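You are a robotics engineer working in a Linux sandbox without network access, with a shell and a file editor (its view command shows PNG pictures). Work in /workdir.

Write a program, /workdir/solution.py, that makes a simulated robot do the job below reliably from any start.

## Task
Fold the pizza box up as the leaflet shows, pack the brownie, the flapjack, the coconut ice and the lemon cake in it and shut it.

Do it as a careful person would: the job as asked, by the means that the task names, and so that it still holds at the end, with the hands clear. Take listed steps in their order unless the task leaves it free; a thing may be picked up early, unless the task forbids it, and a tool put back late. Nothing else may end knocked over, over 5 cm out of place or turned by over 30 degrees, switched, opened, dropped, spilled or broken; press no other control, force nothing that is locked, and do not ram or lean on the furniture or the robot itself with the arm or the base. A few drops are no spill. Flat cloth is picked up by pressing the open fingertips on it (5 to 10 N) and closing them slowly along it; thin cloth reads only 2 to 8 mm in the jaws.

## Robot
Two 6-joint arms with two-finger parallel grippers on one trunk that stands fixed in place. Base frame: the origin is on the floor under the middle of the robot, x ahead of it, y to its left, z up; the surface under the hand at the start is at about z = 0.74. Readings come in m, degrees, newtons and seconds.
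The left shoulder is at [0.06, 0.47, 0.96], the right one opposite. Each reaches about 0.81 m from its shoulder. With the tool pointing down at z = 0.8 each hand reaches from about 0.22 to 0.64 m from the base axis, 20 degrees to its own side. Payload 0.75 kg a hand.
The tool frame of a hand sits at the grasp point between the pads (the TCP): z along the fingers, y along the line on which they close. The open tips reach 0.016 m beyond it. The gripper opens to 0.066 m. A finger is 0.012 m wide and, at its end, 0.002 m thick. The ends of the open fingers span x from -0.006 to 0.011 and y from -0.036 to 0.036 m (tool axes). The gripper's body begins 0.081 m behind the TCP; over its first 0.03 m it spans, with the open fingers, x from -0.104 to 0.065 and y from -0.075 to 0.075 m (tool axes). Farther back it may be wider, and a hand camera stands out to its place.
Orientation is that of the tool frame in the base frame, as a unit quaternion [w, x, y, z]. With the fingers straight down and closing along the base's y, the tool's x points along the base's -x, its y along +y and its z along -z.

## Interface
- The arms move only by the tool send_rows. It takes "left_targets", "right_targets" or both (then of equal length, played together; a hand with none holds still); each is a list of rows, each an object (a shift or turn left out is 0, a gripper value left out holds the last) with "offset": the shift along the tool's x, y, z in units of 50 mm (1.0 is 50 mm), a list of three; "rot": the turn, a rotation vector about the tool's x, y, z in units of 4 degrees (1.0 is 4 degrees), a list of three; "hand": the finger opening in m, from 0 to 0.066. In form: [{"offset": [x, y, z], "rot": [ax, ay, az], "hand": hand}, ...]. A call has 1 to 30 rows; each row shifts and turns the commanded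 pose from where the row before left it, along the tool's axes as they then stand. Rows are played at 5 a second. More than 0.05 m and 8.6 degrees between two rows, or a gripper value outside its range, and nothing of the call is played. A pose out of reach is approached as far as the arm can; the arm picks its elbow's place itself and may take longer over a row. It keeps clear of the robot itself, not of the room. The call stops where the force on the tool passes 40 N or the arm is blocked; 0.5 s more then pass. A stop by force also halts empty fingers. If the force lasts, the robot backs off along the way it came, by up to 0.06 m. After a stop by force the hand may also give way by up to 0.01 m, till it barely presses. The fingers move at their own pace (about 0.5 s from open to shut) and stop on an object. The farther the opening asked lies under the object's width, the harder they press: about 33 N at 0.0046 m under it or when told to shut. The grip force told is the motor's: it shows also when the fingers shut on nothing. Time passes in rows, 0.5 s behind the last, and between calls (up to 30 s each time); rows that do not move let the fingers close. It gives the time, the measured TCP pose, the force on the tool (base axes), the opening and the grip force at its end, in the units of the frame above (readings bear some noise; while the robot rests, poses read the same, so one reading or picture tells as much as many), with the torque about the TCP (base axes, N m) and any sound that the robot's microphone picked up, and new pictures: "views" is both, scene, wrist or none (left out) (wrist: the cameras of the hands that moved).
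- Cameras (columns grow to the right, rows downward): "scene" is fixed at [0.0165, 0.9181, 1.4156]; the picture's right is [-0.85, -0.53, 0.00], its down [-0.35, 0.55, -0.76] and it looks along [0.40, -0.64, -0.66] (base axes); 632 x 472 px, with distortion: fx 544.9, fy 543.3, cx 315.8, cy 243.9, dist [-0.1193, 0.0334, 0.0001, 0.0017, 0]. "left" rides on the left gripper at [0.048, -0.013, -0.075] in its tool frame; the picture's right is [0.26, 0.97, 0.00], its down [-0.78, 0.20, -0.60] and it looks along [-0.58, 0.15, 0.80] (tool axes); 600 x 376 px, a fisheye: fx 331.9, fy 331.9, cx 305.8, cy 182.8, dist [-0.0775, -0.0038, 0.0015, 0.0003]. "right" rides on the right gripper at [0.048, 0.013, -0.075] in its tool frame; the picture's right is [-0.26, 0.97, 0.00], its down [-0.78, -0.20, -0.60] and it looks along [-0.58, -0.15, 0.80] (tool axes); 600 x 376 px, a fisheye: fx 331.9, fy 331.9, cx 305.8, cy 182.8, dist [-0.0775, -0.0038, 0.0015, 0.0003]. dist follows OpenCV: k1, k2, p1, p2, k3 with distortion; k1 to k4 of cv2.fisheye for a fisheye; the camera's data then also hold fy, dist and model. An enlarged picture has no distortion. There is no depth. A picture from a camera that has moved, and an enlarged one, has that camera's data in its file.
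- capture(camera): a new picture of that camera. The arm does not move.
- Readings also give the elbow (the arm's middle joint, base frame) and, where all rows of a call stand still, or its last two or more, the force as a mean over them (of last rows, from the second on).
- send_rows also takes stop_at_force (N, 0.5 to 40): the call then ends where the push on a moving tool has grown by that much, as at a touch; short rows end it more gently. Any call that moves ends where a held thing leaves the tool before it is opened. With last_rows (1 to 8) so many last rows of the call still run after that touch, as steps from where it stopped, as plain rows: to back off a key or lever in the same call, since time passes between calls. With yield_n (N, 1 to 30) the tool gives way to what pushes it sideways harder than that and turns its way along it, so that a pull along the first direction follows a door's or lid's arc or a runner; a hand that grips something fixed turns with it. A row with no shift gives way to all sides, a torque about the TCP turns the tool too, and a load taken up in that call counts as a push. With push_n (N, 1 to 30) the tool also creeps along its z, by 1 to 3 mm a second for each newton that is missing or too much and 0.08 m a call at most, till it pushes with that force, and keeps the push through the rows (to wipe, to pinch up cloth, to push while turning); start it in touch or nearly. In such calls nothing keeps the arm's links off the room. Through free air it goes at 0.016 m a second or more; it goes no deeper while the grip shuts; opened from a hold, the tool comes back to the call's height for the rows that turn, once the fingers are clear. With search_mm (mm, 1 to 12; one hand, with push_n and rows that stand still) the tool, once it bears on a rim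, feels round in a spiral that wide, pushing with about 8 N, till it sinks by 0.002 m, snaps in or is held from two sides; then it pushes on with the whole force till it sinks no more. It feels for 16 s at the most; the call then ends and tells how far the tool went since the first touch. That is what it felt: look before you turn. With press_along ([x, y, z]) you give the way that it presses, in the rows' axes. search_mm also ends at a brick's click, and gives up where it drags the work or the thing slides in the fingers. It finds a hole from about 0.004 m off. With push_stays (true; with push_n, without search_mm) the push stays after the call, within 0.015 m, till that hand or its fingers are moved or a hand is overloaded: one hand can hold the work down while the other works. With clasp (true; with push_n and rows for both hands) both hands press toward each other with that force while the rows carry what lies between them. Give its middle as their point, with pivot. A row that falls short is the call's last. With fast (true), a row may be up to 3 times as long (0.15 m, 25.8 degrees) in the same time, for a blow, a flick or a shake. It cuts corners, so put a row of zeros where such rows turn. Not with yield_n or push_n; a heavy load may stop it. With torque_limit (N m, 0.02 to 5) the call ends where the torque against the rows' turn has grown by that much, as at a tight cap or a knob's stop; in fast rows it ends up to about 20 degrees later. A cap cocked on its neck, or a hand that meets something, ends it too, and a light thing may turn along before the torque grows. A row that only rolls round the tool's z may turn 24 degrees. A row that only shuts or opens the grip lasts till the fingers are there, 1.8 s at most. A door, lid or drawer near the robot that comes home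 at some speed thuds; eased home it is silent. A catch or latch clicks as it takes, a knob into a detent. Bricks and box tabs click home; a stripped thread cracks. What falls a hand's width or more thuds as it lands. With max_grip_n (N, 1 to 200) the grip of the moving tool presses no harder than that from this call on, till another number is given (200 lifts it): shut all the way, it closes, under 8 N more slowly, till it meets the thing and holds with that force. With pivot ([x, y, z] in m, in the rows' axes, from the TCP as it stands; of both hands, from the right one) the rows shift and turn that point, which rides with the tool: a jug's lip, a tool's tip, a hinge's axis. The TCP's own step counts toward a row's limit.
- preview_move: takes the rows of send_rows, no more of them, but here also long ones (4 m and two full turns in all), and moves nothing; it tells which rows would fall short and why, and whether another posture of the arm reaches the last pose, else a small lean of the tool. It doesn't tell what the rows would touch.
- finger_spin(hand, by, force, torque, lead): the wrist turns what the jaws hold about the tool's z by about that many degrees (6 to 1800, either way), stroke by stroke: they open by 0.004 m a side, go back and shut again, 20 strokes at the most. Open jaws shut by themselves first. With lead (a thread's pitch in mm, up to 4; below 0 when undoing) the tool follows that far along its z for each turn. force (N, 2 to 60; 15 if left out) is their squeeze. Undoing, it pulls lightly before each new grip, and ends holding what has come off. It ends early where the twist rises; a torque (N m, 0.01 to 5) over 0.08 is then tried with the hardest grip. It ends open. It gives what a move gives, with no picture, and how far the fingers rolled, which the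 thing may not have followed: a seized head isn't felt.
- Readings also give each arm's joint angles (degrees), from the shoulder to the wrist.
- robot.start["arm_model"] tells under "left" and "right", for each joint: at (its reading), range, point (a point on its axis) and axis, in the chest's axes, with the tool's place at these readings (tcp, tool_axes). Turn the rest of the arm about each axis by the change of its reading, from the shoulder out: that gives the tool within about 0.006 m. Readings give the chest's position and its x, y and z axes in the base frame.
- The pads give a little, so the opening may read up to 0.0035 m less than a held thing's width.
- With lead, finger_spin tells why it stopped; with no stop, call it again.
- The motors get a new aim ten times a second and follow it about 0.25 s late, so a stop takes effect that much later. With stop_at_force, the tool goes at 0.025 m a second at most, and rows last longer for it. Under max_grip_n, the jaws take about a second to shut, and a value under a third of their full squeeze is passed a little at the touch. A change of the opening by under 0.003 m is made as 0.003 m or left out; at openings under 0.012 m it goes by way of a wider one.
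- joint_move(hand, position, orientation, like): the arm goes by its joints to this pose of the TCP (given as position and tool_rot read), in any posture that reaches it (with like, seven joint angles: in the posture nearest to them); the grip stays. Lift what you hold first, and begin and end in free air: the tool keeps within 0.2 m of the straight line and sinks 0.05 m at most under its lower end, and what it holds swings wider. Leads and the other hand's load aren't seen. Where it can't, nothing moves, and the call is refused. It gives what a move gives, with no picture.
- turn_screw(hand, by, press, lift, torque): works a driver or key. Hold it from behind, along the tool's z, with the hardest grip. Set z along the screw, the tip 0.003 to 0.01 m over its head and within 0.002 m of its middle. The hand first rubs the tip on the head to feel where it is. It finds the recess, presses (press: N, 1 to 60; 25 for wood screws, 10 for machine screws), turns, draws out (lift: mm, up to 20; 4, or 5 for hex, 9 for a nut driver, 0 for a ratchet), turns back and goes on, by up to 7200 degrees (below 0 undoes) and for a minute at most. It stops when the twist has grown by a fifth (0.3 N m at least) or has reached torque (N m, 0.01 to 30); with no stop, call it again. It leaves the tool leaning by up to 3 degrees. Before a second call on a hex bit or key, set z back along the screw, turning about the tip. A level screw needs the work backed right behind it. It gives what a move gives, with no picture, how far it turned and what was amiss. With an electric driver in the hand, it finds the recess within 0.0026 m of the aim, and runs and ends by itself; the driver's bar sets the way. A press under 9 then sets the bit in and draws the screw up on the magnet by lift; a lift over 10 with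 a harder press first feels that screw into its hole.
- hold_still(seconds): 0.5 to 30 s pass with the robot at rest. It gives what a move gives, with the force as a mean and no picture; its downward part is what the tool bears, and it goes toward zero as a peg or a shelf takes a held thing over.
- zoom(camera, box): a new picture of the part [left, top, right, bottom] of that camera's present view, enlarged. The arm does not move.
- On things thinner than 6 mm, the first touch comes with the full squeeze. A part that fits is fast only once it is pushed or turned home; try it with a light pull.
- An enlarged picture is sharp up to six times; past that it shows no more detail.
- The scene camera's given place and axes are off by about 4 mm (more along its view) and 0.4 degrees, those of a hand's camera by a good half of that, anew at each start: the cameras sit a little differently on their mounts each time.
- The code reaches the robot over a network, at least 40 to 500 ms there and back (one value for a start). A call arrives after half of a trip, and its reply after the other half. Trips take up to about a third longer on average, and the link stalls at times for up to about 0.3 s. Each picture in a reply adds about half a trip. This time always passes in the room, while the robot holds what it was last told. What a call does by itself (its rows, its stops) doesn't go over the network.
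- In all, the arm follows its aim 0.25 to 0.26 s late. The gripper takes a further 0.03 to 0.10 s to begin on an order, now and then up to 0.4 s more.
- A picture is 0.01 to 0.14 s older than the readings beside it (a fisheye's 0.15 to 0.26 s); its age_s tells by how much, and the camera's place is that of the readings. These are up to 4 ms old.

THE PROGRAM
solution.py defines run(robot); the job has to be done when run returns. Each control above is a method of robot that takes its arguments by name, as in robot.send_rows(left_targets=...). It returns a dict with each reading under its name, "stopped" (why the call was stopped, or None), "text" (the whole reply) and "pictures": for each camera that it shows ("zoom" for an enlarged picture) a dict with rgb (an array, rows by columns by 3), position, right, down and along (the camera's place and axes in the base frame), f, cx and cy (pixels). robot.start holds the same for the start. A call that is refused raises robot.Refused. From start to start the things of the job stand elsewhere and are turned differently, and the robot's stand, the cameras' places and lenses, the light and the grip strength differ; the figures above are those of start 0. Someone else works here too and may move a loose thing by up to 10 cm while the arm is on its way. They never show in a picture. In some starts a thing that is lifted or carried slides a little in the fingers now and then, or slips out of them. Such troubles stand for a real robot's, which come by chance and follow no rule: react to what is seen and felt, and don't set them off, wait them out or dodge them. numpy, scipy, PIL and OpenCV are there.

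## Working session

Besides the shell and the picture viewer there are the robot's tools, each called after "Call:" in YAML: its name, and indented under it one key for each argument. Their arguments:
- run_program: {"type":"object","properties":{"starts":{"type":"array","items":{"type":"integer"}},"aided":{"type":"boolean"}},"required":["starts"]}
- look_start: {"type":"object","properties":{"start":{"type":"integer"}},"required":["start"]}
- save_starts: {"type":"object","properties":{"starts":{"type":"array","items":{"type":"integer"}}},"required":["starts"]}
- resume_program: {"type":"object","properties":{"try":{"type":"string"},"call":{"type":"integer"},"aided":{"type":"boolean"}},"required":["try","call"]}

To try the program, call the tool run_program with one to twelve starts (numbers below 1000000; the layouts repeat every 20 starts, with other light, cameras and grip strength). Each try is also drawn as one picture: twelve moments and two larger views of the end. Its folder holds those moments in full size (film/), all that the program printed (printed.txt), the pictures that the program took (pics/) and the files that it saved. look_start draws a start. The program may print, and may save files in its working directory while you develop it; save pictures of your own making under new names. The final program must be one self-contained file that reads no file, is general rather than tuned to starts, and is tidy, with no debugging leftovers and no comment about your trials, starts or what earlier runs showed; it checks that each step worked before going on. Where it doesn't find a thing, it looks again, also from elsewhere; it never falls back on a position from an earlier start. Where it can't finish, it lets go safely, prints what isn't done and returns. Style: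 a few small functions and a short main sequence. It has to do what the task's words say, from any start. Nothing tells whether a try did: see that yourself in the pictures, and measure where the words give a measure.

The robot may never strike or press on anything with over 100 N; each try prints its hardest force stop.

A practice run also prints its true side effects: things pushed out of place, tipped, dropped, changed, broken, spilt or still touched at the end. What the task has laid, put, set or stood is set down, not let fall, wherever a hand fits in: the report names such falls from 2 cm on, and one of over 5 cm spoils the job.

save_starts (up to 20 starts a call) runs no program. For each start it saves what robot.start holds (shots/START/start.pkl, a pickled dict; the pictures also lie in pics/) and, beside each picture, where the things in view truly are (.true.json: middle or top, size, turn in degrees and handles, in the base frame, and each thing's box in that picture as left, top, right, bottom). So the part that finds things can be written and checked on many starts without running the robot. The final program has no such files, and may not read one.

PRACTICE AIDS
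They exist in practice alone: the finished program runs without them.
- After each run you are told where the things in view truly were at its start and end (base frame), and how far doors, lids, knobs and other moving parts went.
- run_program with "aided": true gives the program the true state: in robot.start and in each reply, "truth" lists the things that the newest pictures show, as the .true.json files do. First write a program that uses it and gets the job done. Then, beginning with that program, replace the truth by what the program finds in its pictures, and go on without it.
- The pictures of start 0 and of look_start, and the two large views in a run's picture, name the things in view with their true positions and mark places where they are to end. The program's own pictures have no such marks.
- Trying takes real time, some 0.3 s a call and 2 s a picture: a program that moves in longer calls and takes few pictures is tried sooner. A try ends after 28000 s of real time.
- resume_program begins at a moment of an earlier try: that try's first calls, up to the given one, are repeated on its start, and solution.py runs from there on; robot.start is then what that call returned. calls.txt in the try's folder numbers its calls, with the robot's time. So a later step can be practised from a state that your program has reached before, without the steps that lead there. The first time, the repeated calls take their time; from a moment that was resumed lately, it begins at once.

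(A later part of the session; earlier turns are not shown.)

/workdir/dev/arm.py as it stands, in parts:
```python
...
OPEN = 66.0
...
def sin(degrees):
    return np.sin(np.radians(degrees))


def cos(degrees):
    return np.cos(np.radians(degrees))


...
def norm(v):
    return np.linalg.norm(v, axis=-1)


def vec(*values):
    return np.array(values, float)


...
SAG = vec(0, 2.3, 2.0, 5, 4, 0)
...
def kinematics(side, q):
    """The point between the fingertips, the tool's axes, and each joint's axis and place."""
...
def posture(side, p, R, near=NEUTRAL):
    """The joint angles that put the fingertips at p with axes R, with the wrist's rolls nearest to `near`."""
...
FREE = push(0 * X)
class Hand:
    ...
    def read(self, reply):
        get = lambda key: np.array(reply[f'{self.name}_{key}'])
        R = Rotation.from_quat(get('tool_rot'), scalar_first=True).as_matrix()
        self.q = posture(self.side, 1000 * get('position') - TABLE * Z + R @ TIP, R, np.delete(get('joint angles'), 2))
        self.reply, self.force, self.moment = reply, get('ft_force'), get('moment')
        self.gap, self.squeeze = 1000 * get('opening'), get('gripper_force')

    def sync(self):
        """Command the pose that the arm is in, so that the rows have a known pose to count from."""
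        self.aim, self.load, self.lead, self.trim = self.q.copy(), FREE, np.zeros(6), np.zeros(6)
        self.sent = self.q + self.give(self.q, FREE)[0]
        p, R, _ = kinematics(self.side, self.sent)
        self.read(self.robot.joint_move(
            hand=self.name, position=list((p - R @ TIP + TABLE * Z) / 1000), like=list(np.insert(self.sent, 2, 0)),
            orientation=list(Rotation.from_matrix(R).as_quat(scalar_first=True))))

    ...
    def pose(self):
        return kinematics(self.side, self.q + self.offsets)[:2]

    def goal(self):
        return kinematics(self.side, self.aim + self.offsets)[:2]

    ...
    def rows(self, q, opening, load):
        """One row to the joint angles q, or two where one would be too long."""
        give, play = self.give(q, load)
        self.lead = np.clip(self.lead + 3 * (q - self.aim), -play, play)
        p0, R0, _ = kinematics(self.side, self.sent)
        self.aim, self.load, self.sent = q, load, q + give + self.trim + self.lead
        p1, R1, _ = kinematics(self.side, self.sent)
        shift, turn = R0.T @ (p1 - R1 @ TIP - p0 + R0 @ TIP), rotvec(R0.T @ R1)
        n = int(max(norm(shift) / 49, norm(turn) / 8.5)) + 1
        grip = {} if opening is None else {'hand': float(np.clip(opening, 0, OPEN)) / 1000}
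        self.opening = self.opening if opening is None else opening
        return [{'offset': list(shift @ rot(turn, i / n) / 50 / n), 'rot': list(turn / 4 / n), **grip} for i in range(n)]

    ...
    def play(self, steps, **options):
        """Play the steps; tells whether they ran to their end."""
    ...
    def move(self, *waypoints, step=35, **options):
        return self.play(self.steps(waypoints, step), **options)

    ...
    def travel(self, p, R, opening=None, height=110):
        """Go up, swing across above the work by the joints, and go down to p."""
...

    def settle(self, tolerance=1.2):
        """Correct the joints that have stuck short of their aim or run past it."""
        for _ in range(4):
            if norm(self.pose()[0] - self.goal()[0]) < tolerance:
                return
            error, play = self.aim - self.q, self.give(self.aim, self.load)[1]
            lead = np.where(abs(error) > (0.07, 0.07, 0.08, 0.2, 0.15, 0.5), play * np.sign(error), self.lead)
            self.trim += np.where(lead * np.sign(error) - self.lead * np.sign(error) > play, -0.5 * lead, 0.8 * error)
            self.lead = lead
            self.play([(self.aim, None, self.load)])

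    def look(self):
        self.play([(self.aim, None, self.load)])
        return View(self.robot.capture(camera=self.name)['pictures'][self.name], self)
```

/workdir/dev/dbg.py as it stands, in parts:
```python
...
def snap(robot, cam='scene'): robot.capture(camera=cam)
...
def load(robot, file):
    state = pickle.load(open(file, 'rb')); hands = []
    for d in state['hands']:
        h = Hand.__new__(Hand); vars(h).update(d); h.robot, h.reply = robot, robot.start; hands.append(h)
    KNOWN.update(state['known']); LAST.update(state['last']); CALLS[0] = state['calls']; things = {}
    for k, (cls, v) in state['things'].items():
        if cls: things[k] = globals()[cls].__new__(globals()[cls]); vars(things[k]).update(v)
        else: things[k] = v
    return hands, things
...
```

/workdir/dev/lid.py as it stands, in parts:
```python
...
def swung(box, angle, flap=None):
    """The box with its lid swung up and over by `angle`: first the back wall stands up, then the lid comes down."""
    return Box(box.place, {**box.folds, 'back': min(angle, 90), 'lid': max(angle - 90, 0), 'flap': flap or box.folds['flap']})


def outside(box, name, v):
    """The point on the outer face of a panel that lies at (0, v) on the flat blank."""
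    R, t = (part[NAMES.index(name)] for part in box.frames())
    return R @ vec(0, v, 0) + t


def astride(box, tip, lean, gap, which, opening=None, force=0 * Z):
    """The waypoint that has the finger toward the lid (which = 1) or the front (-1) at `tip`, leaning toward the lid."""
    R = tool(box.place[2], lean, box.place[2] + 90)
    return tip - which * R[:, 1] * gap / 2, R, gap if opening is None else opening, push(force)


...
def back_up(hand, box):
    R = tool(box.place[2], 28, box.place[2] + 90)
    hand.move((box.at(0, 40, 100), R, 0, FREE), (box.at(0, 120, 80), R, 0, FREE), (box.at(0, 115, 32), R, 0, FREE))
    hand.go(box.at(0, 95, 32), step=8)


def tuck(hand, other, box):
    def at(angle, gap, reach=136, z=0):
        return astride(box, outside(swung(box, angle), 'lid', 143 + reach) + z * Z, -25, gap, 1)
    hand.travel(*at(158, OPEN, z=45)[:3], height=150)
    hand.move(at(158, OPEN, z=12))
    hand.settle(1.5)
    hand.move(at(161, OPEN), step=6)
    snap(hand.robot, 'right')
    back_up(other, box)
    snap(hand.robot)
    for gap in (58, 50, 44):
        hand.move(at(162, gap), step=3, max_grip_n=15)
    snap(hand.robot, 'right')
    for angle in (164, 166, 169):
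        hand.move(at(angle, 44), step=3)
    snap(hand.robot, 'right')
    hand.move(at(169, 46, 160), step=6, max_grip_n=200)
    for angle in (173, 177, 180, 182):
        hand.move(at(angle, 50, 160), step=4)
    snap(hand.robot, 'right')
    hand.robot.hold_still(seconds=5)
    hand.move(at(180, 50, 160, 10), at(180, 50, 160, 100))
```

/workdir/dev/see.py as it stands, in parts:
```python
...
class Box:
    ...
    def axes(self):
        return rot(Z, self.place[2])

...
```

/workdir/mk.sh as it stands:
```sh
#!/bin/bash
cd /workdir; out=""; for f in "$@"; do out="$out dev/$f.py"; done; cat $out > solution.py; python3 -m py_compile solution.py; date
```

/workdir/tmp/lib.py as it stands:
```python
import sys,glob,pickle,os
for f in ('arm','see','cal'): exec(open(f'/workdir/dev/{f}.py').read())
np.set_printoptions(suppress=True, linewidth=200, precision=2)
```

Call:
run_program:
  starts: [38,58,78]
  aided: true

```text
start 38: the program ran to its end; ended at 277 s after 248 calls; force stops 0; side effects: none; picture: runs/054_start38/film.png
truly, at the start (base frame, m): pizza box middle [0.392, 0.191, 0.741], turned 3.0 degrees; brownie middle [0.499, -0.299, 0.759], turned -117.0 degrees; pizza box inside top [0.392, 0.192, 0.743], turned 3.0 degrees; flapjack middle [0.537, -0.222, 0.759], turned -115.0 degrees; coconut ice middle [0.409, -0.255, 0.759], turned -113.0 degrees; lemon cake middle [0.448, -0.178, 0.759], turned -116.0 degrees; pizza box front wall middle [0.397, 0.074, 0.741], turned to -0.0 degrees (shut 90.0, open 0.0); pizza box left front ear middle [0.285, 0.068, 0.741], turned to -0.0 degrees (shut 90.0, open 0.0); pizza box wall top middle [0.398, 0.045, 0.741], turned to -0.0 degrees (shut 90.0, open 0.0); pizza box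 inner wall middle [0.399, 0.016, 0.741], turned to 0.0 degrees (shut 90.0, open 0.0); pizza box left side middle [0.28, 0.186, 0.741], turned to 0.0 degrees (shut 90.0, open 0.0); pizza box right front ear middle [0.509, 0.078, 0.741], turned to -0.0 degrees (shut 90.0, open 0.0); pizza box right side middle [0.504, 0.196, 0.741], turned to 0.0 degrees (shut 90.0, open 0.0); pizza box back wall middle [0.386, 0.308, 0.741], turned to -0.0 degrees (shut 90.0, open 0.0); pizza box left back ear middle [0.275, 0.302, 0.741], turned to 0.0 degrees (shut 90.0, open 0.0); square cake slab middle [0.473, -0.238, 0.744], turned -116.0 degrees
truly, at the end (base frame, m): pizza box middle [0.392, 0.191, 0.741], turned 3.0 degrees; brownie middle [0.499, -0.299, 0.759], turned -117.0 degrees; pizza box inside top [0.392, 0.192, 0.743], turned 3.0 degrees; flapjack middle [0.537, -0.222, 0.759], turned -115.0 degrees; coconut ice middle [0.409, -0.255, 0.759], turned -113.0 degrees; lemon cake middle [0.448, -0.178, 0.759], turned -116.0 degrees; pizza box left lid wing middle [0.279, 0.419, 0.741], turned to 0.0 degrees (shut 90.0, open 0.0); pizza box left back ear middle [0.275, 0.302, 0.741], turned to 0.0 degrees (shut 90.0, open 0.0); pizza box lid middle [0.381, 0.42, 0.741], turned to 0.0 degrees (shut 90.0, open 0.0); pizza box back wall middle [0.386, 0.308, 0.741], turned to -0.0 degrees (shut 90.0, open 0.0); pizza box lid flap middle [0.377, 0.527, 0.741], turned to 0.0 degrees (shut 90.0, open 0.0); pizza box right lid wing middle [0.483, 0.428, 0.741], turned to 0.0 degrees (shut 90.0, open 0.0); pizza box left side middle [0.28, 0.186, 0.741], turned to 0.0 degrees (shut 90.0, open 0.0); pizza box right back ear middle [0.498, 0.312, 0.741], turned to 0.0 degrees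 (shut 90.0, open 0.0); square cake slab middle [0.473, -0.238, 0.744], turned -116.0 degrees; pizza box right side middle [0.504, 0.196, 0.741], turned to 0.0 degrees (shut 90.0, open 0.0)
truly, parts that move: pizza box front wall turns from 90 (shut) to 0 (open) degrees: -0 at the start, -0 to -0 on the way, -0 at the end; pizza box left front ear turns from 90 (shut) to 0 (open) degrees: -0 at the start, -0 to -0 on the way, -0 at the end; pizza box wall top turns from 90 (shut) to 0 (open) degrees: -0 at the start, -0 to -0 on the way, -0 at the end; pizza box inner wall turns from 90 (shut) to 0 (open) degrees: 0 at the start, 0 to 0 on the way, 0 at the end; pizza box left side turns from 90 (shut) to 0 (open) degrees: 0 at the start, 0 to 0 on the way, 0 at the end; pizza box right front ear turns from 90 (shut) to 0 (open) degrees: -0 at the start, -0 to -0 on the way, -0 at the end; pizza box right side turns from 90 (shut) to 0 (open) degrees: 0 at the start, 0 to 0 on the way, 0 at the end; pizza box back wall turns from 90 (shut) to 0 (open) degrees: -0 at the start, -0 to -0 on the way, -0 at the end

start 58: the program ran to its end; ended at 308 s after 248 calls; force stops 0; side effects: none; picture: runs/054_start58/film.png
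truly, at the start (base frame, m): pizza box middle [0.392, 0.191, 0.741], turned 3.0 degrees; brownie middle [0.499, -0.299, 0.759], turned -117.0 degrees; pizza box inside top [0.392, 0.192, 0.743], turned 3.0 degrees; flapjack middle [0.537, -0.222, 0.759], turned -115.0 degrees; coconut ice middle [0.409, -0.255, 0.759], turned -113.0 degrees; lemon cake middle [0.448, -0.178, 0.759], turned -116.0 degrees; pizza box front wall middle [0.397, 0.074, 0.741], turned to -0.0 degrees (shut 90.0, open 0.0); pizza box left front ear middle [0.285, 0.068, 0.741], turned to -0.0 degrees (shut 90.0, open 0.0); pizza box wall top middle [0.398, 0.045, 0.741], turned to -0.0 degrees (shut 90.0, open 0.0); pizza box inner wall middle [0.399, 0.016, 0.741], turned to 0.0 degrees (shut 90.0, open 0.0); square cake slab middle [0.473, -0.238, 0.744], turned -116.0 degrees; pizza box left side middle [0.28, 0.186, 0.741], turned to 0.0 degrees (shut 90.0, open 0.0); pizza box right front ear middle [0.509, 0.078, 0.741], turned to -0.0 degrees (shut 90.0, open 0.0); pizza box right side middle [0.504, 0.196, 0.741], turned to 0.0 degrees (shut 90.0, open 0.0); pizza box back wall middle [0.386, 0.308, 0.741], turned to -0.0 degrees (shut 90.0, open 0.0); pizza box left back ear middle [0.275, 0.302, 0.741], turned to 0.0 degrees (shut 90.0, open 0.0)
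truly, at the end (base frame, m): pizza box middle [0.392, 0.191, 0.741], turned 3.0 degrees; brownie middle [0.499, -0.299, 0.759], turned -117.0 degrees; pizza box inside top [0.392, 0.192, 0.743], turned 3.0 degrees; flapjack middle [0.537, -0.222, 0.759], turned -115.0 degrees; coconut ice middle [0.409, -0.255, 0.759], turned -113.0 degrees; lemon cake middle [0.448, -0.178, 0.759], turned -116.0 degrees; pizza box left lid wing middle [0.279, 0.419, 0.741], turned to 0.0 degrees (shut 90.0, open 0.0); pizza box left back ear middle [0.275, 0.302, 0.741], turned to 0.0 degrees (shut 90.0, open 0.0); pizza box lid middle [0.381, 0.42, 0.741], turned to 0.0 degrees (shut 90.0, open 0.0); pizza box back wall middle [0.386, 0.308, 0.741], turned to -0.0 degrees (shut 90.0, open 0.0); pizza box lid flap middle [0.377, 0.527, 0.741], turned to 0.0 degrees (shut 90.0, open 0.0); pizza box right lid wing middle [0.483, 0.428, 0.741], turned to 0.0 degrees (shut 90.0, open 0.0); pizza box left side middle [0.28, 0.186, 0.741], turned to 0.0 degrees (shut 90.0, open 0.0); pizza box right back ear middle [0.498, 0.312, 0.741], turned to 0.0 degrees (shut 90.0, open 0.0); square cake slab middle [0.473, -0.238, 0.744], turned -116.0 degrees; pizza box right side middle [0.504, 0.196, 0.741], turned to 0.0 degrees (shut 90.0, open 0.0)
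truly, parts that move: pizza box front wall turns from 90 (shut) to 0 (open) degrees: -0 at the start, -0 to -0 on the way, -0 at the end; pizza box left front ear turns from 90 (shut) to 0 (open) degrees: -0 at the start, -0 to -0 on the way, -0 at the end; pizza box wall top turns from 90 (shut) to 0 (open) degrees: -0 at the start, -0 to -0 on the way, -0 at the end; pizza box inner wall turns from 90 (shut) to 0 (open) degrees: 0 at the start, 0 to 0 on the way, 0 at the end; pizza box left side turns from 90 (shut) to 0 (open) degrees: 0 at the start, 0 to 0 on the way, 0 at the end; pizza box right front ear turns from 90 (shut) to 0 (open) degrees: -0 at the start, -0 to -0 on the way, -0 at the end; pizza box right side turns from 90 (shut) to 0 (open) degrees: 0 at the start, 0 to 0 on the way, 0 at the end; pizza box back wall turns from 90 (shut) to 0 (open) degrees: -0 at the start, -0 to -0 on the way, -0 at the end

start 78: the program ran to its end; ended at 287 s after 248 calls; force stops 0; side effects: none; picture: runs/054_start78/film.png
truly, at the start (base frame, m): pizza box middle [0.392, 0.191, 0.741], turned 3.0 degrees; brownie middle [0.499, -0.299, 0.759], turned -117.0 degrees; pizza box inside top [0.392, 0.192, 0.743], turned 3.0 degrees; flapjack middle [0.537, -0.222, 0.759], turned -115.0 degrees; coconut ice middle [0.409, -0.255, 0.759], turned -113.0 degrees; lemon cake middle [0.448, -0.178, 0.759], turned -116.0 degrees; square cake slab middle [0.473, -0.238, 0.744], turned -116.0 degrees; pizza box left front ear middle [0.285, 0.068, 0.741], turned to -0.0 degrees (shut 90.0, open 0.0); pizza box wall top middle [0.398, 0.045, 0.741], turned to -0.0 degrees (shut 90.0, open 0.0); pizza box inner wall middle [0.399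, 0.016, 0.741], turned to 0.0 degrees (shut 90.0, open 0.0); pizza box front wall middle [0.397, 0.074, 0.741], turned to -0.0 degrees (shut 90.0, open 0.0); pizza box left side middle [0.28, 0.186, 0.741], turned to 0.0 degrees (shut 90.0, open 0.0); pizza box right front ear middle [0.509, 0.078, 0.741], turned to -0.0 degrees (shut 90.0, open 0.0); pizza box left back ear middle [0.275, 0.302, 0.741], turned to 0.0 degrees (shut 90.0, open 0.0); pizza box right side middle [0.504, 0.196, 0.741], turned to 0.0 degrees (shut 90.0, open 0.0); pizza box back wall middle [0.386, 0.308, 0.741], turned to -0.0 degrees (shut 90.0, open 0.0)
truly, at the end (base frame, m): pizza box middle [0.392, 0.191, 0.741], turned 3.0 degrees; brownie middle [0.499, -0.299, 0.759], turned -117.0 degrees; pizza box inside top [0.392, 0.192, 0.743], turned 3.0 degrees; flapjack middle [0.537, -0.222, 0.759], turned -115.0 degrees; coconut ice middle [0.409, -0.255, 0.759], turned -113.0 degrees; lemon cake middle [0.448, -0.178, 0.759], turned -116.0 degrees; pizza box left lid wing middle [0.279, 0.419, 0.741], turned to 0.0 degrees (shut 90.0, open 0.0); pizza box left back ear middle [0.275, 0.302, 0.741], turned to 0.0 degrees (shut 90.0, open 0.0); pizza box lid middle [0.381, 0.42, 0.741], turned to 0.0 degrees (shut 90.0, open 0.0); pizza box back wall middle [0.386, 0.308, 0.741], turned to -0.0 degrees (shut 90.0, open 0.0); pizza box lid flap middle [0.377, 0.527, 0.741], turned to 0.0 degrees (shut 90.0, open 0.0); pizza box right lid wing middle [0.483, 0.428, 0.741], turned to 0.0 degrees (shut 90.0, open 0.0); pizza box left side middle [0.28, 0.186, 0.741], turned to 0.0 degrees (shut 90.0, open 0.0); pizza box right back ear middle [0.498, 0.312, 0.741], turned to 0.0 degrees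 (shut 90.0, open 0.0); square cake slab middle [0.473, -0.238, 0.744], turned -116.0 degrees; pizza box right side middle [0.504, 0.196, 0.741], turned to 0.0 degrees (shut 90.0, open 0.0)
truly, parts that move: pizza box left front ear turns from 90 (shut) to 0 (open) degrees: -0 at the start, -0 to -0 on the way, -0 at the end; pizza box wall top turns from 90 (shut) to 0 (open) degrees: -0 at the start, -0 to -0 on the way, -0 at the end; pizza box inner wall turns from 90 (shut) to 0 (open) degrees: 0 at the start, 0 to 0 on the way, 0 at the end; pizza box front wall turns from 90 (shut) to 0 (open) degrees: -0 at the start, -0 to -0 on the way, -0 at the end; pizza box left side turns from 90 (shut) to 0 (open) degrees: 0 at the start, 0 to 0 on the way, 0 at the end; pizza box right front ear turns from 90 (shut) to 0 (open) degrees: -0 at the start, -0 to -0 on the way, -0 at the end; pizza box left back ear turns from 90 (shut) to 0 (open) degrees: 0 at the start, 0 to 0 on the way, 0 at the end; pizza box right side turns from 90 (shut) to 0 (open) degrees: 0 at the start, 0 to 0 on the way, 0 at the end
```

```bash
cd /workdir; cat > tmp/id.py <<'E'
exec(open('/workdir/tmp/lib.py').read())
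D={s:pickle.load(open(f'/workdir/runs/054_start{s}/id.pkl','rb')) for s in (38,58,78)}
def lever(side,q):
    p,R,j=kinematics(side,q); return np.cross(j[:,0],p-116*R[:,2]-j[:,1])[:,2]/1000
for j in range(6):
  print('joint',j)
  for side in (-1,1):
    for k in range(8):
      line=''
      for s,d in D.items():
        r=[x for x in d if x[0]==side and x[1]==k]
        if len(r)<3: continue
        dq=np.diff([x[6][j] for x in r]); res=np.array([x[3][j]-x[6][j] for x in r])[1:]
        up,dn=res[dq>0.03],res[dq<-0.03]
        line+=f' | b {(up.mean()+dn.mean())/2:5.2f} p {(up.mean()-dn.mean())/2:4.2f} sd {up.std():.2f},{dn.std():.2f}'
      if line and (j in(1,2) or k<3): print(side,k,f'lev {lever(side,r[0][6])[j]:5.2f} m {SAG[j]*lever(side,r[0][6])[j]:5.2f}',line)
E
python3 tmp/id.py 2>/dev/null
```

```text
joint 0
-1 0 lev  0.00 m  0.00  | b  0.03 p 0.18 sd 0.09,0.10 | b  0.04 p 0.24 sd 0.04,0.04 | b  0.01 p 0.17 sd 0.18,0.11
-1 1 lev  0.00 m  0.00  | b  0.10 p 0.26 sd 0.07,0.11 | b  0.06 p 0.21 sd 0.08,0.08 | b  0.06 p 0.21 sd 0.03,0.09
-1 2 lev  0.00 m  0.00  | b  0.06 p 0.23 sd 0.09,0.08 | b  0.03 p 0.24 sd 0.05,0.08 | b -0.02 p 0.21 sd 0.12,0.11
1 0 lev -0.00 m -0.00  | b  0.06 p 0.29 sd 0.12,0.23 | b  0.06 p 0.32 sd 0.11,0.13 | b -0.05 p 0.23 sd 0.23,0.12
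1 1 lev -0.00 m -0.00  | b  0.10 p 0.30 sd 0.13,0.17 | b -0.03 p 0.33 sd 0.11,0.08 | b -0.01 p 0.26 sd 0.21,0.12
1 2 lev -0.00 m -0.00  | b -0.03 p 0.33 sd 0.10,0.07 | b -0.11 p 0.34 sd 0.10,0.07 | b -0.07 p 0.34 sd 0.10,0.10
joint 1
-1 0 lev -0.59 m -1.37  | b -1.68 p 0.82 sd 0.59,0.21 | b -1.37 p 0.84 sd 0.18,0.43 | b -1.63 p 0.90 sd 0.49,0.23
-1 1 lev -0.57 m -1.31  | b -1.30 p 0.85 sd 0.39,0.25 | b -1.15 p 1.00 sd 0.14,0.35 | b -1.02 p 0.77 sd 0.28,0.40
-1 2 lev -0.57 m -1.30  | b -1.39 p 0.63 sd 0.68,0.50 | b -1.31 p 0.82 sd 0.25,0.11 | b -1.16 p 0.81 sd 0.14,0.40
-1 3 lev -0.59 m -1.35  | b -1.38 p 0.87 sd 0.17,0.54 | b -1.37 p 0.94 sd 0.11,0.09 | b -1.55 p 0.80 sd 0.77,0.08
-1 4 lev -0.44 m -1.01  | b -1.16 p 0.49 sd 0.28,0.19 | b -1.26 p 0.52 sd 0.46,0.17 | b -0.87 p 0.75 sd 0.10,0.07
-1 5 lev -0.46 m -1.05  | b -1.10 p 0.68 sd 0.11,0.25 | b -1.15 p 0.65 sd 0.12,0.26 | b -0.99 p 0.74 sd 0.14,0.19
-1 6 lev -0.36 m -0.82  | b -0.88 p 0.53 sd 0.17,0.32 | b -0.88 p 0.59 sd 0.08,0.11 | b -0.87 p 0.56 sd 0.24,0.17
-1 7 lev -0.49 m -1.13  | b -1.21 p 0.53 sd 0.36,0.47 | b -0.98 p 0.71 sd 0.10,0.44 | b -1.20 p 0.76 sd 0.21,0.08
1 0 lev -0.37 m -0.86  | b -0.86 p 0.55 sd 0.11,0.14 | b -0.86 p 0.54 sd 0.26,0.09 | b -0.90 p 0.55 sd 0.17,0.10
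1 1 lev -0.43 m -1.00  | b -1.02 p 0.70 sd 0.20,0.07 | b -1.03 p 0.51 sd 0.52,0.26 | b -0.98 p 0.61 sd 0.29,0.37
1 2 lev -0.41 m -0.95  | b -0.87 p 0.58 sd 0.11,0.29 | b -0.87 p 0.59 sd 0.14,0.04 | b -0.95 p 0.63 sd 0.09,0.12
1 3 lev -0.39 m -0.90  | b -0.75 p 0.46 sd 0.18,0.54 | b -0.99 p 0.50 sd 0.47,0.11 | b -0.90 p 0.66 sd 0.17,0.14
1 4 lev -0.52 m -1.20  | b -1.05 p 0.83 sd 0.08,0.16 | b -1.29 p 0.82 sd 0.07,0.12 | b -1.43 p 0.76 sd 0.47,0.08
1 5 lev -0.31 m -0.70  | b -0.52 p 0.50 sd 0.14,0.17 | b -0.64 p 0.44 sd 0.22,0.17 | b -0.52 p 0.48 sd 0.14,0.14
1 6 lev -0.34 m -0.79  | b -0.50 p 0.50 sd 0.09,0.16 | b -0.87 p 0.51 sd 0.25,0.10 | b -0.69 p 0.50 sd 0.22,0.12
1 7 lev -0.56 m -1.29  | b -1.16 p 0.76 sd 0.48,0.08 | b -1.37 p 0.87 sd 0.12,0.18 | b -1.45 p 0.70 sd 0.21,0.47
joint 2
-1 0 lev -0.33 m -0.66  | b -0.39 p 0.41 sd 0.41,0.71 | b -0.73 p 0.56 sd 0.32,0.32 | b -0.60 p 0.62 sd 0.49,0.45
-1 1 lev -0.30 m -0.60  | b -0.84 p 0.50 sd 0.40,0.66 | b -0.83 p 0.60 sd 0.39,0.52 | b -1.06 p 0.45 sd 0.33,0.58
-1 2 lev -0.33 m -0.66  | b -0.69 p 0.44 sd 0.42,0.27 | b -0.73 p 0.46 sd 0.20,0.27 | b -0.63 p 0.42 sd 0.32,0.59
-1 3 lev -0.33 m -0.66  | b -0.57 p 0.60 sd 0.52,0.27 | b -0.70 p 0.49 sd 0.59,0.16 | b -0.62 p 0.62 sd 0.36,0.54
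-1 4 lev -0.28 m -0.55  | b -0.57 p 0.40 sd 0.17,0.09 | b -0.33 p 0.37 sd 0.25,0.28 | b -0.42 p 0.63 sd 0.21,0.25
-1 5 lev -0.26 m -0.53  | b -0.59 p 0.48 sd 0.18,0.21 | b -0.35 p 0.45 sd 0.17,0.14 | b -0.56 p 0.48 sd 0.21,0.20
-1 6 lev -0.24 m -0.49  | b -0.58 p 0.43 sd 0.24,0.11 | b -0.49 p 0.40 sd 0.07,0.10 | b -0.44 p 0.39 sd 0.23,0.25
-1 7 lev -0.29 m -0.58  | b -0.62 p 0.50 sd 0.21,0.29 | b -0.65 p 0.55 sd 0.38,0.29 | b -0.42 p 0.55 sd 0.19,0.27
1 0 lev -0.25 m -0.51  | b -0.55 p 0.54 sd 0.15,0.12 | b -0.63 p 0.48 sd 0.30,0.16 | b -0.47 p 0.48 sd 0.20,0.18
1 1 lev -0.27 m -0.53  | b -0.66 p 0.57 sd 0.21,0.18 | b -0.58 p 0.55 sd 0.08,0.21 | b -0.53 p 0.53 sd 0.28,0.22
1 2 lev -0.27 m -0.54  | b -0.47 p 0.44 sd 0.21,0.19 | b -0.66 p 0.48 sd 0.42,0.17 | b -0.52 p 0.47 sd 0.20,0.36
1 3 lev -0.21 m -0.42  | b -0.70 p 0.45 sd 0.32,0.21 | b -0.59 p 0.47 sd 0.08,0.08 | b -0.40 p 0.52 sd 0.14,0.19
1 4 lev -0.28 m -0.56  | b -0.88 p 0.58 sd 0.36,0.26 | b -0.58 p 0.54 sd 0.22,0.29 | b -0.27 p 0.55 sd 0.23,0.41
1 5 lev -0.23 m -0.46  | b -0.70 p 0.46 sd 0.24,0.13 | b -0.49 p 0.48 sd 0.17,0.16 | b -0.53 p 0.48 sd 0.27,0.20
1 6 lev -0.25 m -0.50  | b -0.65 p 0.47 sd 0.09,0.37 | b -0.54 p 0.58 sd 0.20,0.08 | b -0.36 p 0.51 sd 0.18,0.21
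1 7 lev -0.32 m -0.64  | b -1.06 p 0.68 sd 0.10,0.26 | b -0.62 p 0.63 sd 0.22,0.46 | b -0.14 p 0.39 sd 0.60,0.42
joint 3
-1 0 lev  0.02 m  0.12  | b  0.08 p 0.16 sd 0.23,0.13 | b  0.11 p 0.15 sd 0.11,0.09 | b  0.03 p 0.13 sd 0.11,0.12
-1 1 lev -0.04 m -0.18  | b -0.22 p -0.01 sd 0.10,0.11 | b -0.21 p 0.08 sd 0.20,0.12 | b -0.20 p 0.14 sd 0.10,0.17
-1 2 lev  0.02 m  0.10  | b -0.02 p 0.26 sd 0.09,0.26 | b  0.06 p 0.15 sd 0.23,0.14 | b  0.14 p 0.21 sd 0.11,0.22
1 0 lev  0.04 m  0.18  | b  0.17 p 0.06 sd 0.21,0.23 | b  0.09 p 0.07 sd 0.24,0.40 | b  0.25 p -0.02 sd 0.53,0.17
1 1 lev -0.00 m -0.01  | b -0.01 p 0.19 sd 0.09,0.20 | b  0.01 p 0.15 sd 0.09,0.11 | b  0.05 p 0.16 sd 0.15,0.12
1 2 lev -0.04 m -0.19  | b -0.14 p 0.22 sd 0.25,0.10 | b -0.08 p 0.27 sd 0.24,0.44 | b -0.02 p 0.11 sd 0.28,0.13
joint 4
-1 0 lev -0.03 m -0.13  | b -0.21 p 0.13 sd 0.47,0.32 | b -0.04 p 0.12 sd 0.26,0.38 | b -0.07 p 0.27 sd 0.36,0.31
-1 1 lev -0.00 m -0.01  | b  0.21 p 0.17 sd 0.31,0.31 | b  0.12 p 0.15 sd 0.29,0.32 | b  0.17 p 0.02 sd 0.42,0.25
-1 2 lev -0.04 m -0.15  | b -0.06 p 0.14 sd 0.33,0.25 | b -0.05 p 0.13 sd 0.19,0.21 | b -0.16 p 0.02 sd 0.42,0.23
1 0 lev  0.01 m  0.02  | b  0.01 p 0.15 sd 0.22,0.16 | b  0.00 p 0.12 sd 0.11,0.34 | b  0.06 p 0.13 sd 0.23,0.27
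1 1 lev  0.00 m  0.01  | b  0.04 p 0.18 sd 0.26,0.20 | b -0.01 p 0.23 sd 0.17,0.10 | b  0.03 p 0.20 sd 0.14,0.21
1 2 lev  0.00 m  0.00  | b  0.04 p 0.13 sd 0.08,0.28 | b  0.04 p 0.04 sd 0.21,0.19 | b -0.06 p 0.16 sd 0.16,0.22
joint 5
-1 0 lev  0.00 m  0.00  | b -0.01 p 0.18 sd 0.31,0.25 | b -0.04 p 0.28 sd 0.33,0.10 | b  0.08 p 0.27 sd 0.15,0.12
-1 1 lev -0.00 m -0.00  | b  0.04 p 0.33 sd 0.22,0.20 | b  0.06 p 0.25 sd 0.28,0.18 | b  0.02 p 0.30 sd 0.22,0.16
-1 2 lev  0.00 m  0.00  | b  0.18 p 0.35 sd 0.27,0.33 | b  0.01 p 0.24 sd 0.20,0.24 | b -0.01 p 0.35 sd 0.28,0.12
1 0 lev  0.00 m  0.00  | b -0.05 p 0.23 sd 0.14,0.25 | b  0.13 p 0.43 sd 0.29,0.16 | b -0.01 p 0.17 sd 0.39,0.62
1 1 lev  0.00 m  0.00  | b  0.14 p 0.30 sd 0.22,0.40 | b -0.04 p 0.40 sd 0.13,0.23 | b -0.05 p 0.40 sd 0.19,0.21
1 2 lev -0.00 m -0.00  | b -0.05 p 0.47 sd 0.22,0.30 | b -0.11 p 0.41 sd 0.49,0.29 | b -0.19 p 0.28 sd 0.37,0.36
```

```bash
cd /workdir; cat > tmp/id2.py <<'E'
exec(open('/workdir/tmp/lib.py').read())
D={s:pickle.load(open(f'/workdir/runs/054_start{s}/id.pkl','rb')) for s in (38,58,78)}
for s,side,k in ((38,-1,0),(78,-1,3),(58,1,1)):
    r=[x for x in D[s] if x[0]==side and x[1]==k]
    print(s,side,k,r[0][6])
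    for a,b in zip(r,r[1:]):
        p,g=kinematics(side,b[6])[0],kinematics(side,b[4])[0]
        print('daim',(b[4]-a[4])[1:3],'dsent',(b[3]-a[3])[1:3],'dq',(b[6]-a[6])[1:3],'sent-q',(b[3]-b[6])[1:3],'err',np.round(p-g),'F',b[7])
E
python3 tmp/id2.py
```

```text
38 -1 0 [58.08 48.68 49.8  14.98 60.91 52.8 ]
daim [ 0.33 -0.7 ] dsent [ 0.33 -0.7 ] dq [ 0.52 -0.84] sent-q [-0.94  0.28] err [2. 1. 2.] F [-3.9 -4.6 -0.1]
daim [ 0.45 -1.45] dsent [ 0.44 -1.45] dq [ 0.25 -0.62] sent-q [-0.75 -0.55] err [ 1.  1. -0.] F [-3.6 -5.6 -1. ]
daim [-2.36  6.2 ] dsent [-4.21  7.11] dq [-2.65  6.66] sent-q [-2.3 -0.1] err [0. 0. 0.] F [ 3.2  4.9 -0.2]
daim [ 1.91 -5.2 ] dsent [ 3.76 -6.11] dq [ 1.97 -5.02] sent-q [-0.51 -1.18] err [ 2. -1. -1.] F [-3.  -5.1  0.4]
daim [-1.23  3.2 ] dsent [-3.1  4.1] dq [-1.    2.71] sent-q [-2.61  0.21] err [ 0.  1. -1.] F [ 3.2  5.  -0.1]
daim [ 1.65 -3.51] dsent [ 3.52 -4.41] dq [ 1.04 -2.17] sent-q [-0.14 -2.04] err [-0. -1. -2.] F [-2.9 -4.7 -0.4]
daim [-0.47  1.36] dsent [-1.87  2.26] dq [0.16 0.43] sent-q [-2.16 -0.2 ] err [ 1. -1. -4.] F [ 3.5  6.5 -1. ]
daim [-0.79  0.52] dsent [-1.26  0.52] dq [-1.08  0.74] sent-q [-2.35 -0.42] err [ 1.  0. -1.] F [ 3.   6.1 -1.5]
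daim [-0.19  1.2 ] dsent [-0.19  1.2 ] dq [-0.23  0.97] sent-q [-2.31 -0.19] err [-1.  1.  0.] F [ 2.8  5.4 -0.2]
daim [ 0.99 -1.91] dsent [ 2.86 -2.81] dq [ 1.13 -2.11] sent-q [-0.59 -0.88] err [ 2. -1. -0.] F [-3.8 -4.6 -0.7]
daim [-1.82  5.01] dsent [-3.67  5.91] dq [-1.35  4.09] sent-q [-2.91  0.94] err [ 2.  1. -0.] F [ 3.3  6.1 -0.7]
daim [-0.7  0.4] dsent [-0.69  0.4 ] dq [-1.07  1.38] sent-q [-2.52 -0.04] err [ 0. -0. -2.] F [ 2.9  4.8 -1.4]
daim [ 4.41 -9.08] dsent [ 6.24 -9.99] dq [ 4.68 -9.63] sent-q [-0.96 -0.41] err [ 0.  1. -2.] F [-3.8 -4.8  0.1]
78 -1 3 [ 58.67  47.2   52.71  13.99  60.06 -36.19]
daim [ 0.1  -0.63] dsent [ 0.1  -0.63] dq [ 0.32 -1.02] sent-q [-0.72 -0.57] err [-0.  0. -1.] F [-3.3 -5.   0.5]
daim [-2.4   5.09] dsent [-4.23  5.99] dq [-2.57  5.27] sent-q [-2.38  0.16] err [-1.  1.  1.] F [3.2 4.4 0.3]
daim [ 2.56 -5.67] dsent [ 4.39 -6.58] dq [ 2.49 -5.02] sent-q [-0.49 -1.4 ] err [-1. -0. -2.] F [-3.  -4.8  0.3]
daim [-0.45  1.65] dsent [-1.81  2.55] dq [0.11 0.9 ] sent-q [-2.4   0.25] err [-1.  1. -4.] F [ 2.7  5.5 -0.4]
daim [-0.31 -0.11] dsent [-0.81 -0.45] dq [-0.79  0.36] sent-q [-2.43 -0.57] err [-1.  0. -2.] F [ 0.1  1.7 -1.5]
daim [-0.02  0.98] dsent [-0.02  1.32] dq [-0.15  1.03] sent-q [-2.29 -0.28] err [ 1. -1. -1.] F [ 4.1  4.8 -0.7]
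daim [ 3.37 -5.2 ] dsent [ 5.21 -6.1 ] dq [ 2.98 -4.12] sent-q [-0.06 -2.26] err [-2. -1. -2.] F [-2.  -4.3 -1.3]
daim [-2.79  4.89] dsent [-4.64  5.79] dq [-2.51  3.81] sent-q [-2.19 -0.28] err [-1.  0.  0.] F [ 2.3  4.9 -0.7]
daim [ 0.03 -1.24] dsent [ 0.12 -2.14] dq [-0.03 -1.29] sent-q [-2.05 -1.13] err [0. 0. 2.] F [ 0.  -0.4 -2.2]
daim [-1.09  2.34] dsent [-1.16  3.24] dq [-0.84  1.98] sent-q [-2.37  0.13] err [-0.  0.  1.] F [ 3.7  5.3 -0.6]
daim [ 4.55 -8.74] dsent [ 6.39 -9.64] dq [ 4.67 -8.73] sent-q [-0.64 -0.78] err [ 1. -0. -1.] F [-3.3 -4.5 -1. ]
daim [-4.04  7.46] dsent [-5.89  8.36] dq [-4.14  7.02] sent-q [-2.39  0.55] err [1. 0. 3.] F [2.9 5.3 0.1]
daim [ 1.78 -2.7 ] dsent [ 3.64 -3.6 ] dq [ 1.45 -1.72] sent-q [-0.2  -1.33] err [ 0. -2.  1.] F [-2.4 -4.5 -0.5]
58 1 1 [ 38.66  21.68  94.4    0.13  63.93 -50.91]
daim [-0.3  -0.24] dsent [-1.2  -0.24] dq [ 0.1  -0.46] sent-q [-1.75 -0.76] err [-1. -1. -3.] F [-1.3  0.1 -1.3]
daim [-1.49  0.96] dsent [-1.94  1.86] dq [-2.04  1.11] sent-q [-1.65  0.  ] err [-0. -1.  1.] F [ 3.  -2.1  0.1]
daim [ 2.13 -1.27] dsent [ 3.47 -2.17] dq [ 2.11 -1.14] sent-q [-0.29 -1.03] err [-2. -1. -0.] F [-2.9  2.8 -0.6]
daim [-1.86  2.5 ] dsent [-3.21  3.4 ] dq [-1.94  2.34] sent-q [-1.56  0.03] err [-0. -0.  1.] F [ 3.6 -2.4 -0.4]
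daim [0.14 0.98] dsent [0.54 0.98] dq [-0.04  1.07] sent-q [-0.98 -0.06] err [-0. -1.  2.] F [ 1.4 -0.8  0. ]
daim [ 2.33 -2.51] dsent [ 3.27 -3.4 ] dq [ 2.45 -2.1 ] sent-q [-0.16 -1.36] err [-1.  0. -1.] F [-3.   1.9  0.6]
daim [-1.09  0.82] dsent [-2.45  1.72] dq [-0.86  0.32] sent-q [-1.75  0.04] err [1. 1. 0.] F [ 2.5 -1.9 -0.9]
daim [ 0.71 -1.44] dsent [ 2.08 -2.34] dq [ 0.46 -0.87] sent-q [-0.13 -1.44] err [ 0.  1. -1.] F [-2.2  2.1 -0.7]
daim [-0.76 -0.51] dsent [-2.14 -0.52] dq [-0.56 -0.85] sent-q [-1.71 -1.1 ] err [-0. -0. -1.] F [-0.4  0.3 -2.4]
daim [ 1.5  -2.56] dsent [ 2.87 -2.56] dq [ 1.56 -2.56] sent-q [-0.39 -1.1 ] err [-0.  1. -1.] F [-1.8  3.1  0.9]
daim [0.08 3.03] dsent [0.09 3.95] dq [0.14 2.85] sent-q [-0.45 -0.01] err [-1. -1. -1.] F [0.9 0.1 1.2]
daim [-1.34  1.08] dsent [-2.7   1.07] dq [-1.56  1.27] sent-q [-1.59 -0.2 ] err [-1. -0.  0.] F [ 2.9 -2.3 -0.5]
daim [ 0.32 -1.92] dsent [ 1.26 -2.83] dq [ 0.07 -1.95] sent-q [-0.41 -1.09] err [-1. -0.  2.] F [-3.4  1.6  0. ]
```

```bash
cd /workdir
python3 - <<'E'
s=open('dev/arm.py').read()
a=s.index('    def settle'); b=s.index('    def look')
s=s[:a]+'''    def settle(self, tolerance=2):
        """Correct what is left between the hand and its goal."""
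        for _ in range(3):
            (p, _), (goal, R) = self.pose(), self.goal()
            if norm(goal - p) < tolerance:
                return
            self.trim = self.trim + posture(self.side, goal + 0.7 * (goal - p), R, self.aim) - self.offsets - self.aim
            self.play([(self.aim, None, self.load)])

'''+s[b:]
s=s.replace("""        self.lead = np.clip(self.lead + 3 * (q - self.aim), -play, play)
""","""        self.lead = np.clip(self.lead + 7 * (q + self.trim - self.target), -play, play)
        self.target = q + self.trim
""")
s=s.replace("""        self.aim, self.load, self.lead, self.trim = self.q.copy(), FREE, np.zeros(6), np.zeros(6)
""","""        self.aim, self.target, self.load, self.lead, self.trim = self.q, self.q, FREE, np.zeros(6), np.zeros(6)
""")
open('dev/arm.py','w').write(s)
s=open('dev/dbg.py').read()
s=s.replace("h.robot, h.reply = robot, robot.start; hands.append(h)","h.robot, h.reply = robot, robot.start; h.target = d.get('target', h.aim + h.trim); hands.append(h)")
open('dev/dbg.py','w').write(s)
s=open('dev/lid.py').read()
a=s.index('def tuck')
s=s[:a]+'''def tuck(hand, other, box):
    def at(angle, reach, depth, z=0, newtons=0):
        """One fingertip on the lid, the other `reach` from its hinge and `depth` below its top."""
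        gap = min(OPEN, depth / sin(205 - angle))
        tip = outside(swung(box, angle), 'lid', 143 + reach - gap * cos(205 - angle)) + z * Z
        return astride(box, tip, -25, gap, 1, force=box.axes() @ vec(0, newtons, 0))
    hand.travel(*at(159, 208, 50, z=45)[:3], height=150)
    hand.move(at(159, 208, 50, z=12))
    hand.settle()
    hand.move(at(160, 208, 50), step=6)
    snap(hand.robot, 'right')
    back_up(other, box)
    snap(hand.robot)
    for way in ((160, 195, 47, 0, 1), (160, 180, 46, 0, 3), (160, 167, 44, 0, 4), (160, 163, 34, 0, 5)):
        hand.move(at(*way), step=4)
    hand.settle()
    snap(hand.robot, 'right')
    for way in ((163, 163, 33, 0, 5), (166, 163, 32, 0, 5), (169, 163, 30, 0, 5)):
        hand.move(at(*way), step=4)
    snap(hand.robot, 'right')
    for way in ((169, 178, 26), (169, 200, 26), (173, 200, 24), (177, 200, 22), (180, 200, 20), (182, 200, 20)):
        hand.move(at(*way), step=5)
    snap(hand.robot, 'right')
    hand.robot.hold_still(seconds=5)
    hand.move(at(180, 200, 20, 10), at(180, 200, 20, 100))
'''
open('dev/lid.py','w').write(s)
E
echo "053 push tuck" > dev/resume.txt; ./mk.sh arm see cal ops lid pack dbg e_loc e1 e_run
```

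```text
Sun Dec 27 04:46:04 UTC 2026
```

Call:
resume_program:
  try: "053_start38"
  call: 991
  aided: true

```text
start 38: the program ran to its end; ended at 1403 s after 42 calls; force stops 1, the hardest at 40 N; side effects: pz box lid is still touched; picture: runs/055_start38/film.png
truly, at the start (base frame, m): pizza box middle [0.392, 0.191, 0.741], turned 3.0 degrees; brownie middle [0.499, -0.299, 0.759], turned -117.0 degrees; pizza box inside top [0.392, 0.192, 0.743], turned 3.0 degrees; flapjack middle [0.537, -0.222, 0.759], turned -115.0 degrees; coconut ice middle [0.409, -0.255, 0.759], turned -113.0 degrees; lemon cake middle [0.448, -0.178, 0.759], turned -116.0 degrees; pizza box front wall middle [0.397, 0.074, 0.741], turned to -0.0 degrees (shut 90.0, open 0.0); pizza box left front ear middle [0.285, 0.068, 0.741], turned to -0.0 degrees (shut 90.0, open 0.0); pizza box wall top middle [0.398, 0.045, 0.741], turned to -0.0 degrees (shut 90.0, open 0.0); pizza box inner wall middle [0.399, 0.016, 0.741], turned to 0.0 degrees (shut 90.0, open 0.0); pizza box left side middle [0.28, 0.186, 0.741], turned to 0.0 degrees (shut 90.0, open 0.0); pizza box right front ear middle [0.509, 0.078, 0.741], turned to -0.0 degrees (shut 90.0, open 0.0); pizza box right side middle [0.504, 0.196, 0.741], turned to 0.0 degrees (shut 90.0, open 0.0); pizza box back wall middle [0.386, 0.308, 0.741], turned to -0.0 degrees (shut 90.0, open 0.0); pizza box left back ear middle [0.275, 0.302, 0.741], turned to 0.0 degrees (shut 90.0, open 0.0); square cake slab middle [0.473, -0.238, 0.744], turned -116.0 degrees
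truly, at the end (base frame, m): pizza box middle [0.361, 0.067, 0.741], turned -2.0 degrees; brownie middle [0.395, 0.095, 0.754], turned -91.0 degrees; pizza box inside top [0.361, 0.068, 0.743], turned -2.0 degrees; flapjack middle [0.335, 0.098, 0.754], turned -92.0 degrees; coconut ice middle [0.393, 0.035, 0.754], turned 178.0 degrees; lemon cake middle [0.332, 0.041, 0.754], turned -92.0 degrees; pizza box lid middle [0.363, 0.126, 0.861], turned to 54.7 degrees (shut 90.0, open 0.0); pizza box lid flap middle [0.361, 0.055, 0.931], turned to 55.7 degrees (shut 90.0, open 0.0); pizza box right lid wing middle [0.446, 0.105, 0.852], turned to 84.7 degrees (shut 90.0, open 0.0); pizza box left lid wing middle [0.278, 0.11, 0.852], turned to 83.2 degrees (shut 90.0, open 0.0); pizza box back wall middle [0.364, 0.167, 0.766], turned to 70.2 degrees (shut 90.0, open 0.0); pizza box right back ear middle [0.422, 0.153, 0.768], turned to 90.9 degrees (shut 90.0, open 0.0); pizza box left back ear middle [0.305, 0.156, 0.768], turned to 90.7 degrees (shut 90.0, open 0.0); pizza box right side middle [0.448, 0.064, 0.767], turned to 88.6 degrees (shut 90.0, open 0.0); pizza box left side middle [0.274, 0.069, 0.767], turned to 88.6 degrees (shut 90.0, open 0.0); pizza box wall top middle [0.358, -0.022, 0.793], turned to 77.9 degrees (shut 90.0, open 0.0)
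truly, parts that move: pizza box front wall turns from 90 (shut) to 0 (open) degrees: -0 at the start, -0 to 89.6 on the way, 89.6 at the end; pizza box left front ear turns from 90 (shut) to 0 (open) degrees: -0 at the start, -0 to 89.6 on the way, 89.6 at the end; pizza box wall top turns from 90 (shut) to 0 (open) degrees: -0 at the start, -0 to 78 on the way, 77.9 at the end; pizza box inner wall turns from 90 (shut) to 0 (open) degrees: 0 at the start, 0 to 101.1 on the way, 101.1 at the end; pizza box left side turns from 90 (shut) to 0 (open) degrees: 0 at the start, 0 to 88.7 on the way, 88.6 at the end; pizza box right front ear turns from 90 (shut) to 0 (open) degrees: -0 at the start, -0 to 89.6 on the way, 89.6 at the end; pizza box right side turns from 90 (shut) to 0 (open) degrees: 0 at the start, 0 to 88.6 on the way, 88.6 at the end; pizza box back wall turns from 90 (shut) to 0 (open) degrees: -0 at the start, -0 to 90.7 on the way, 70.2 at the end
```

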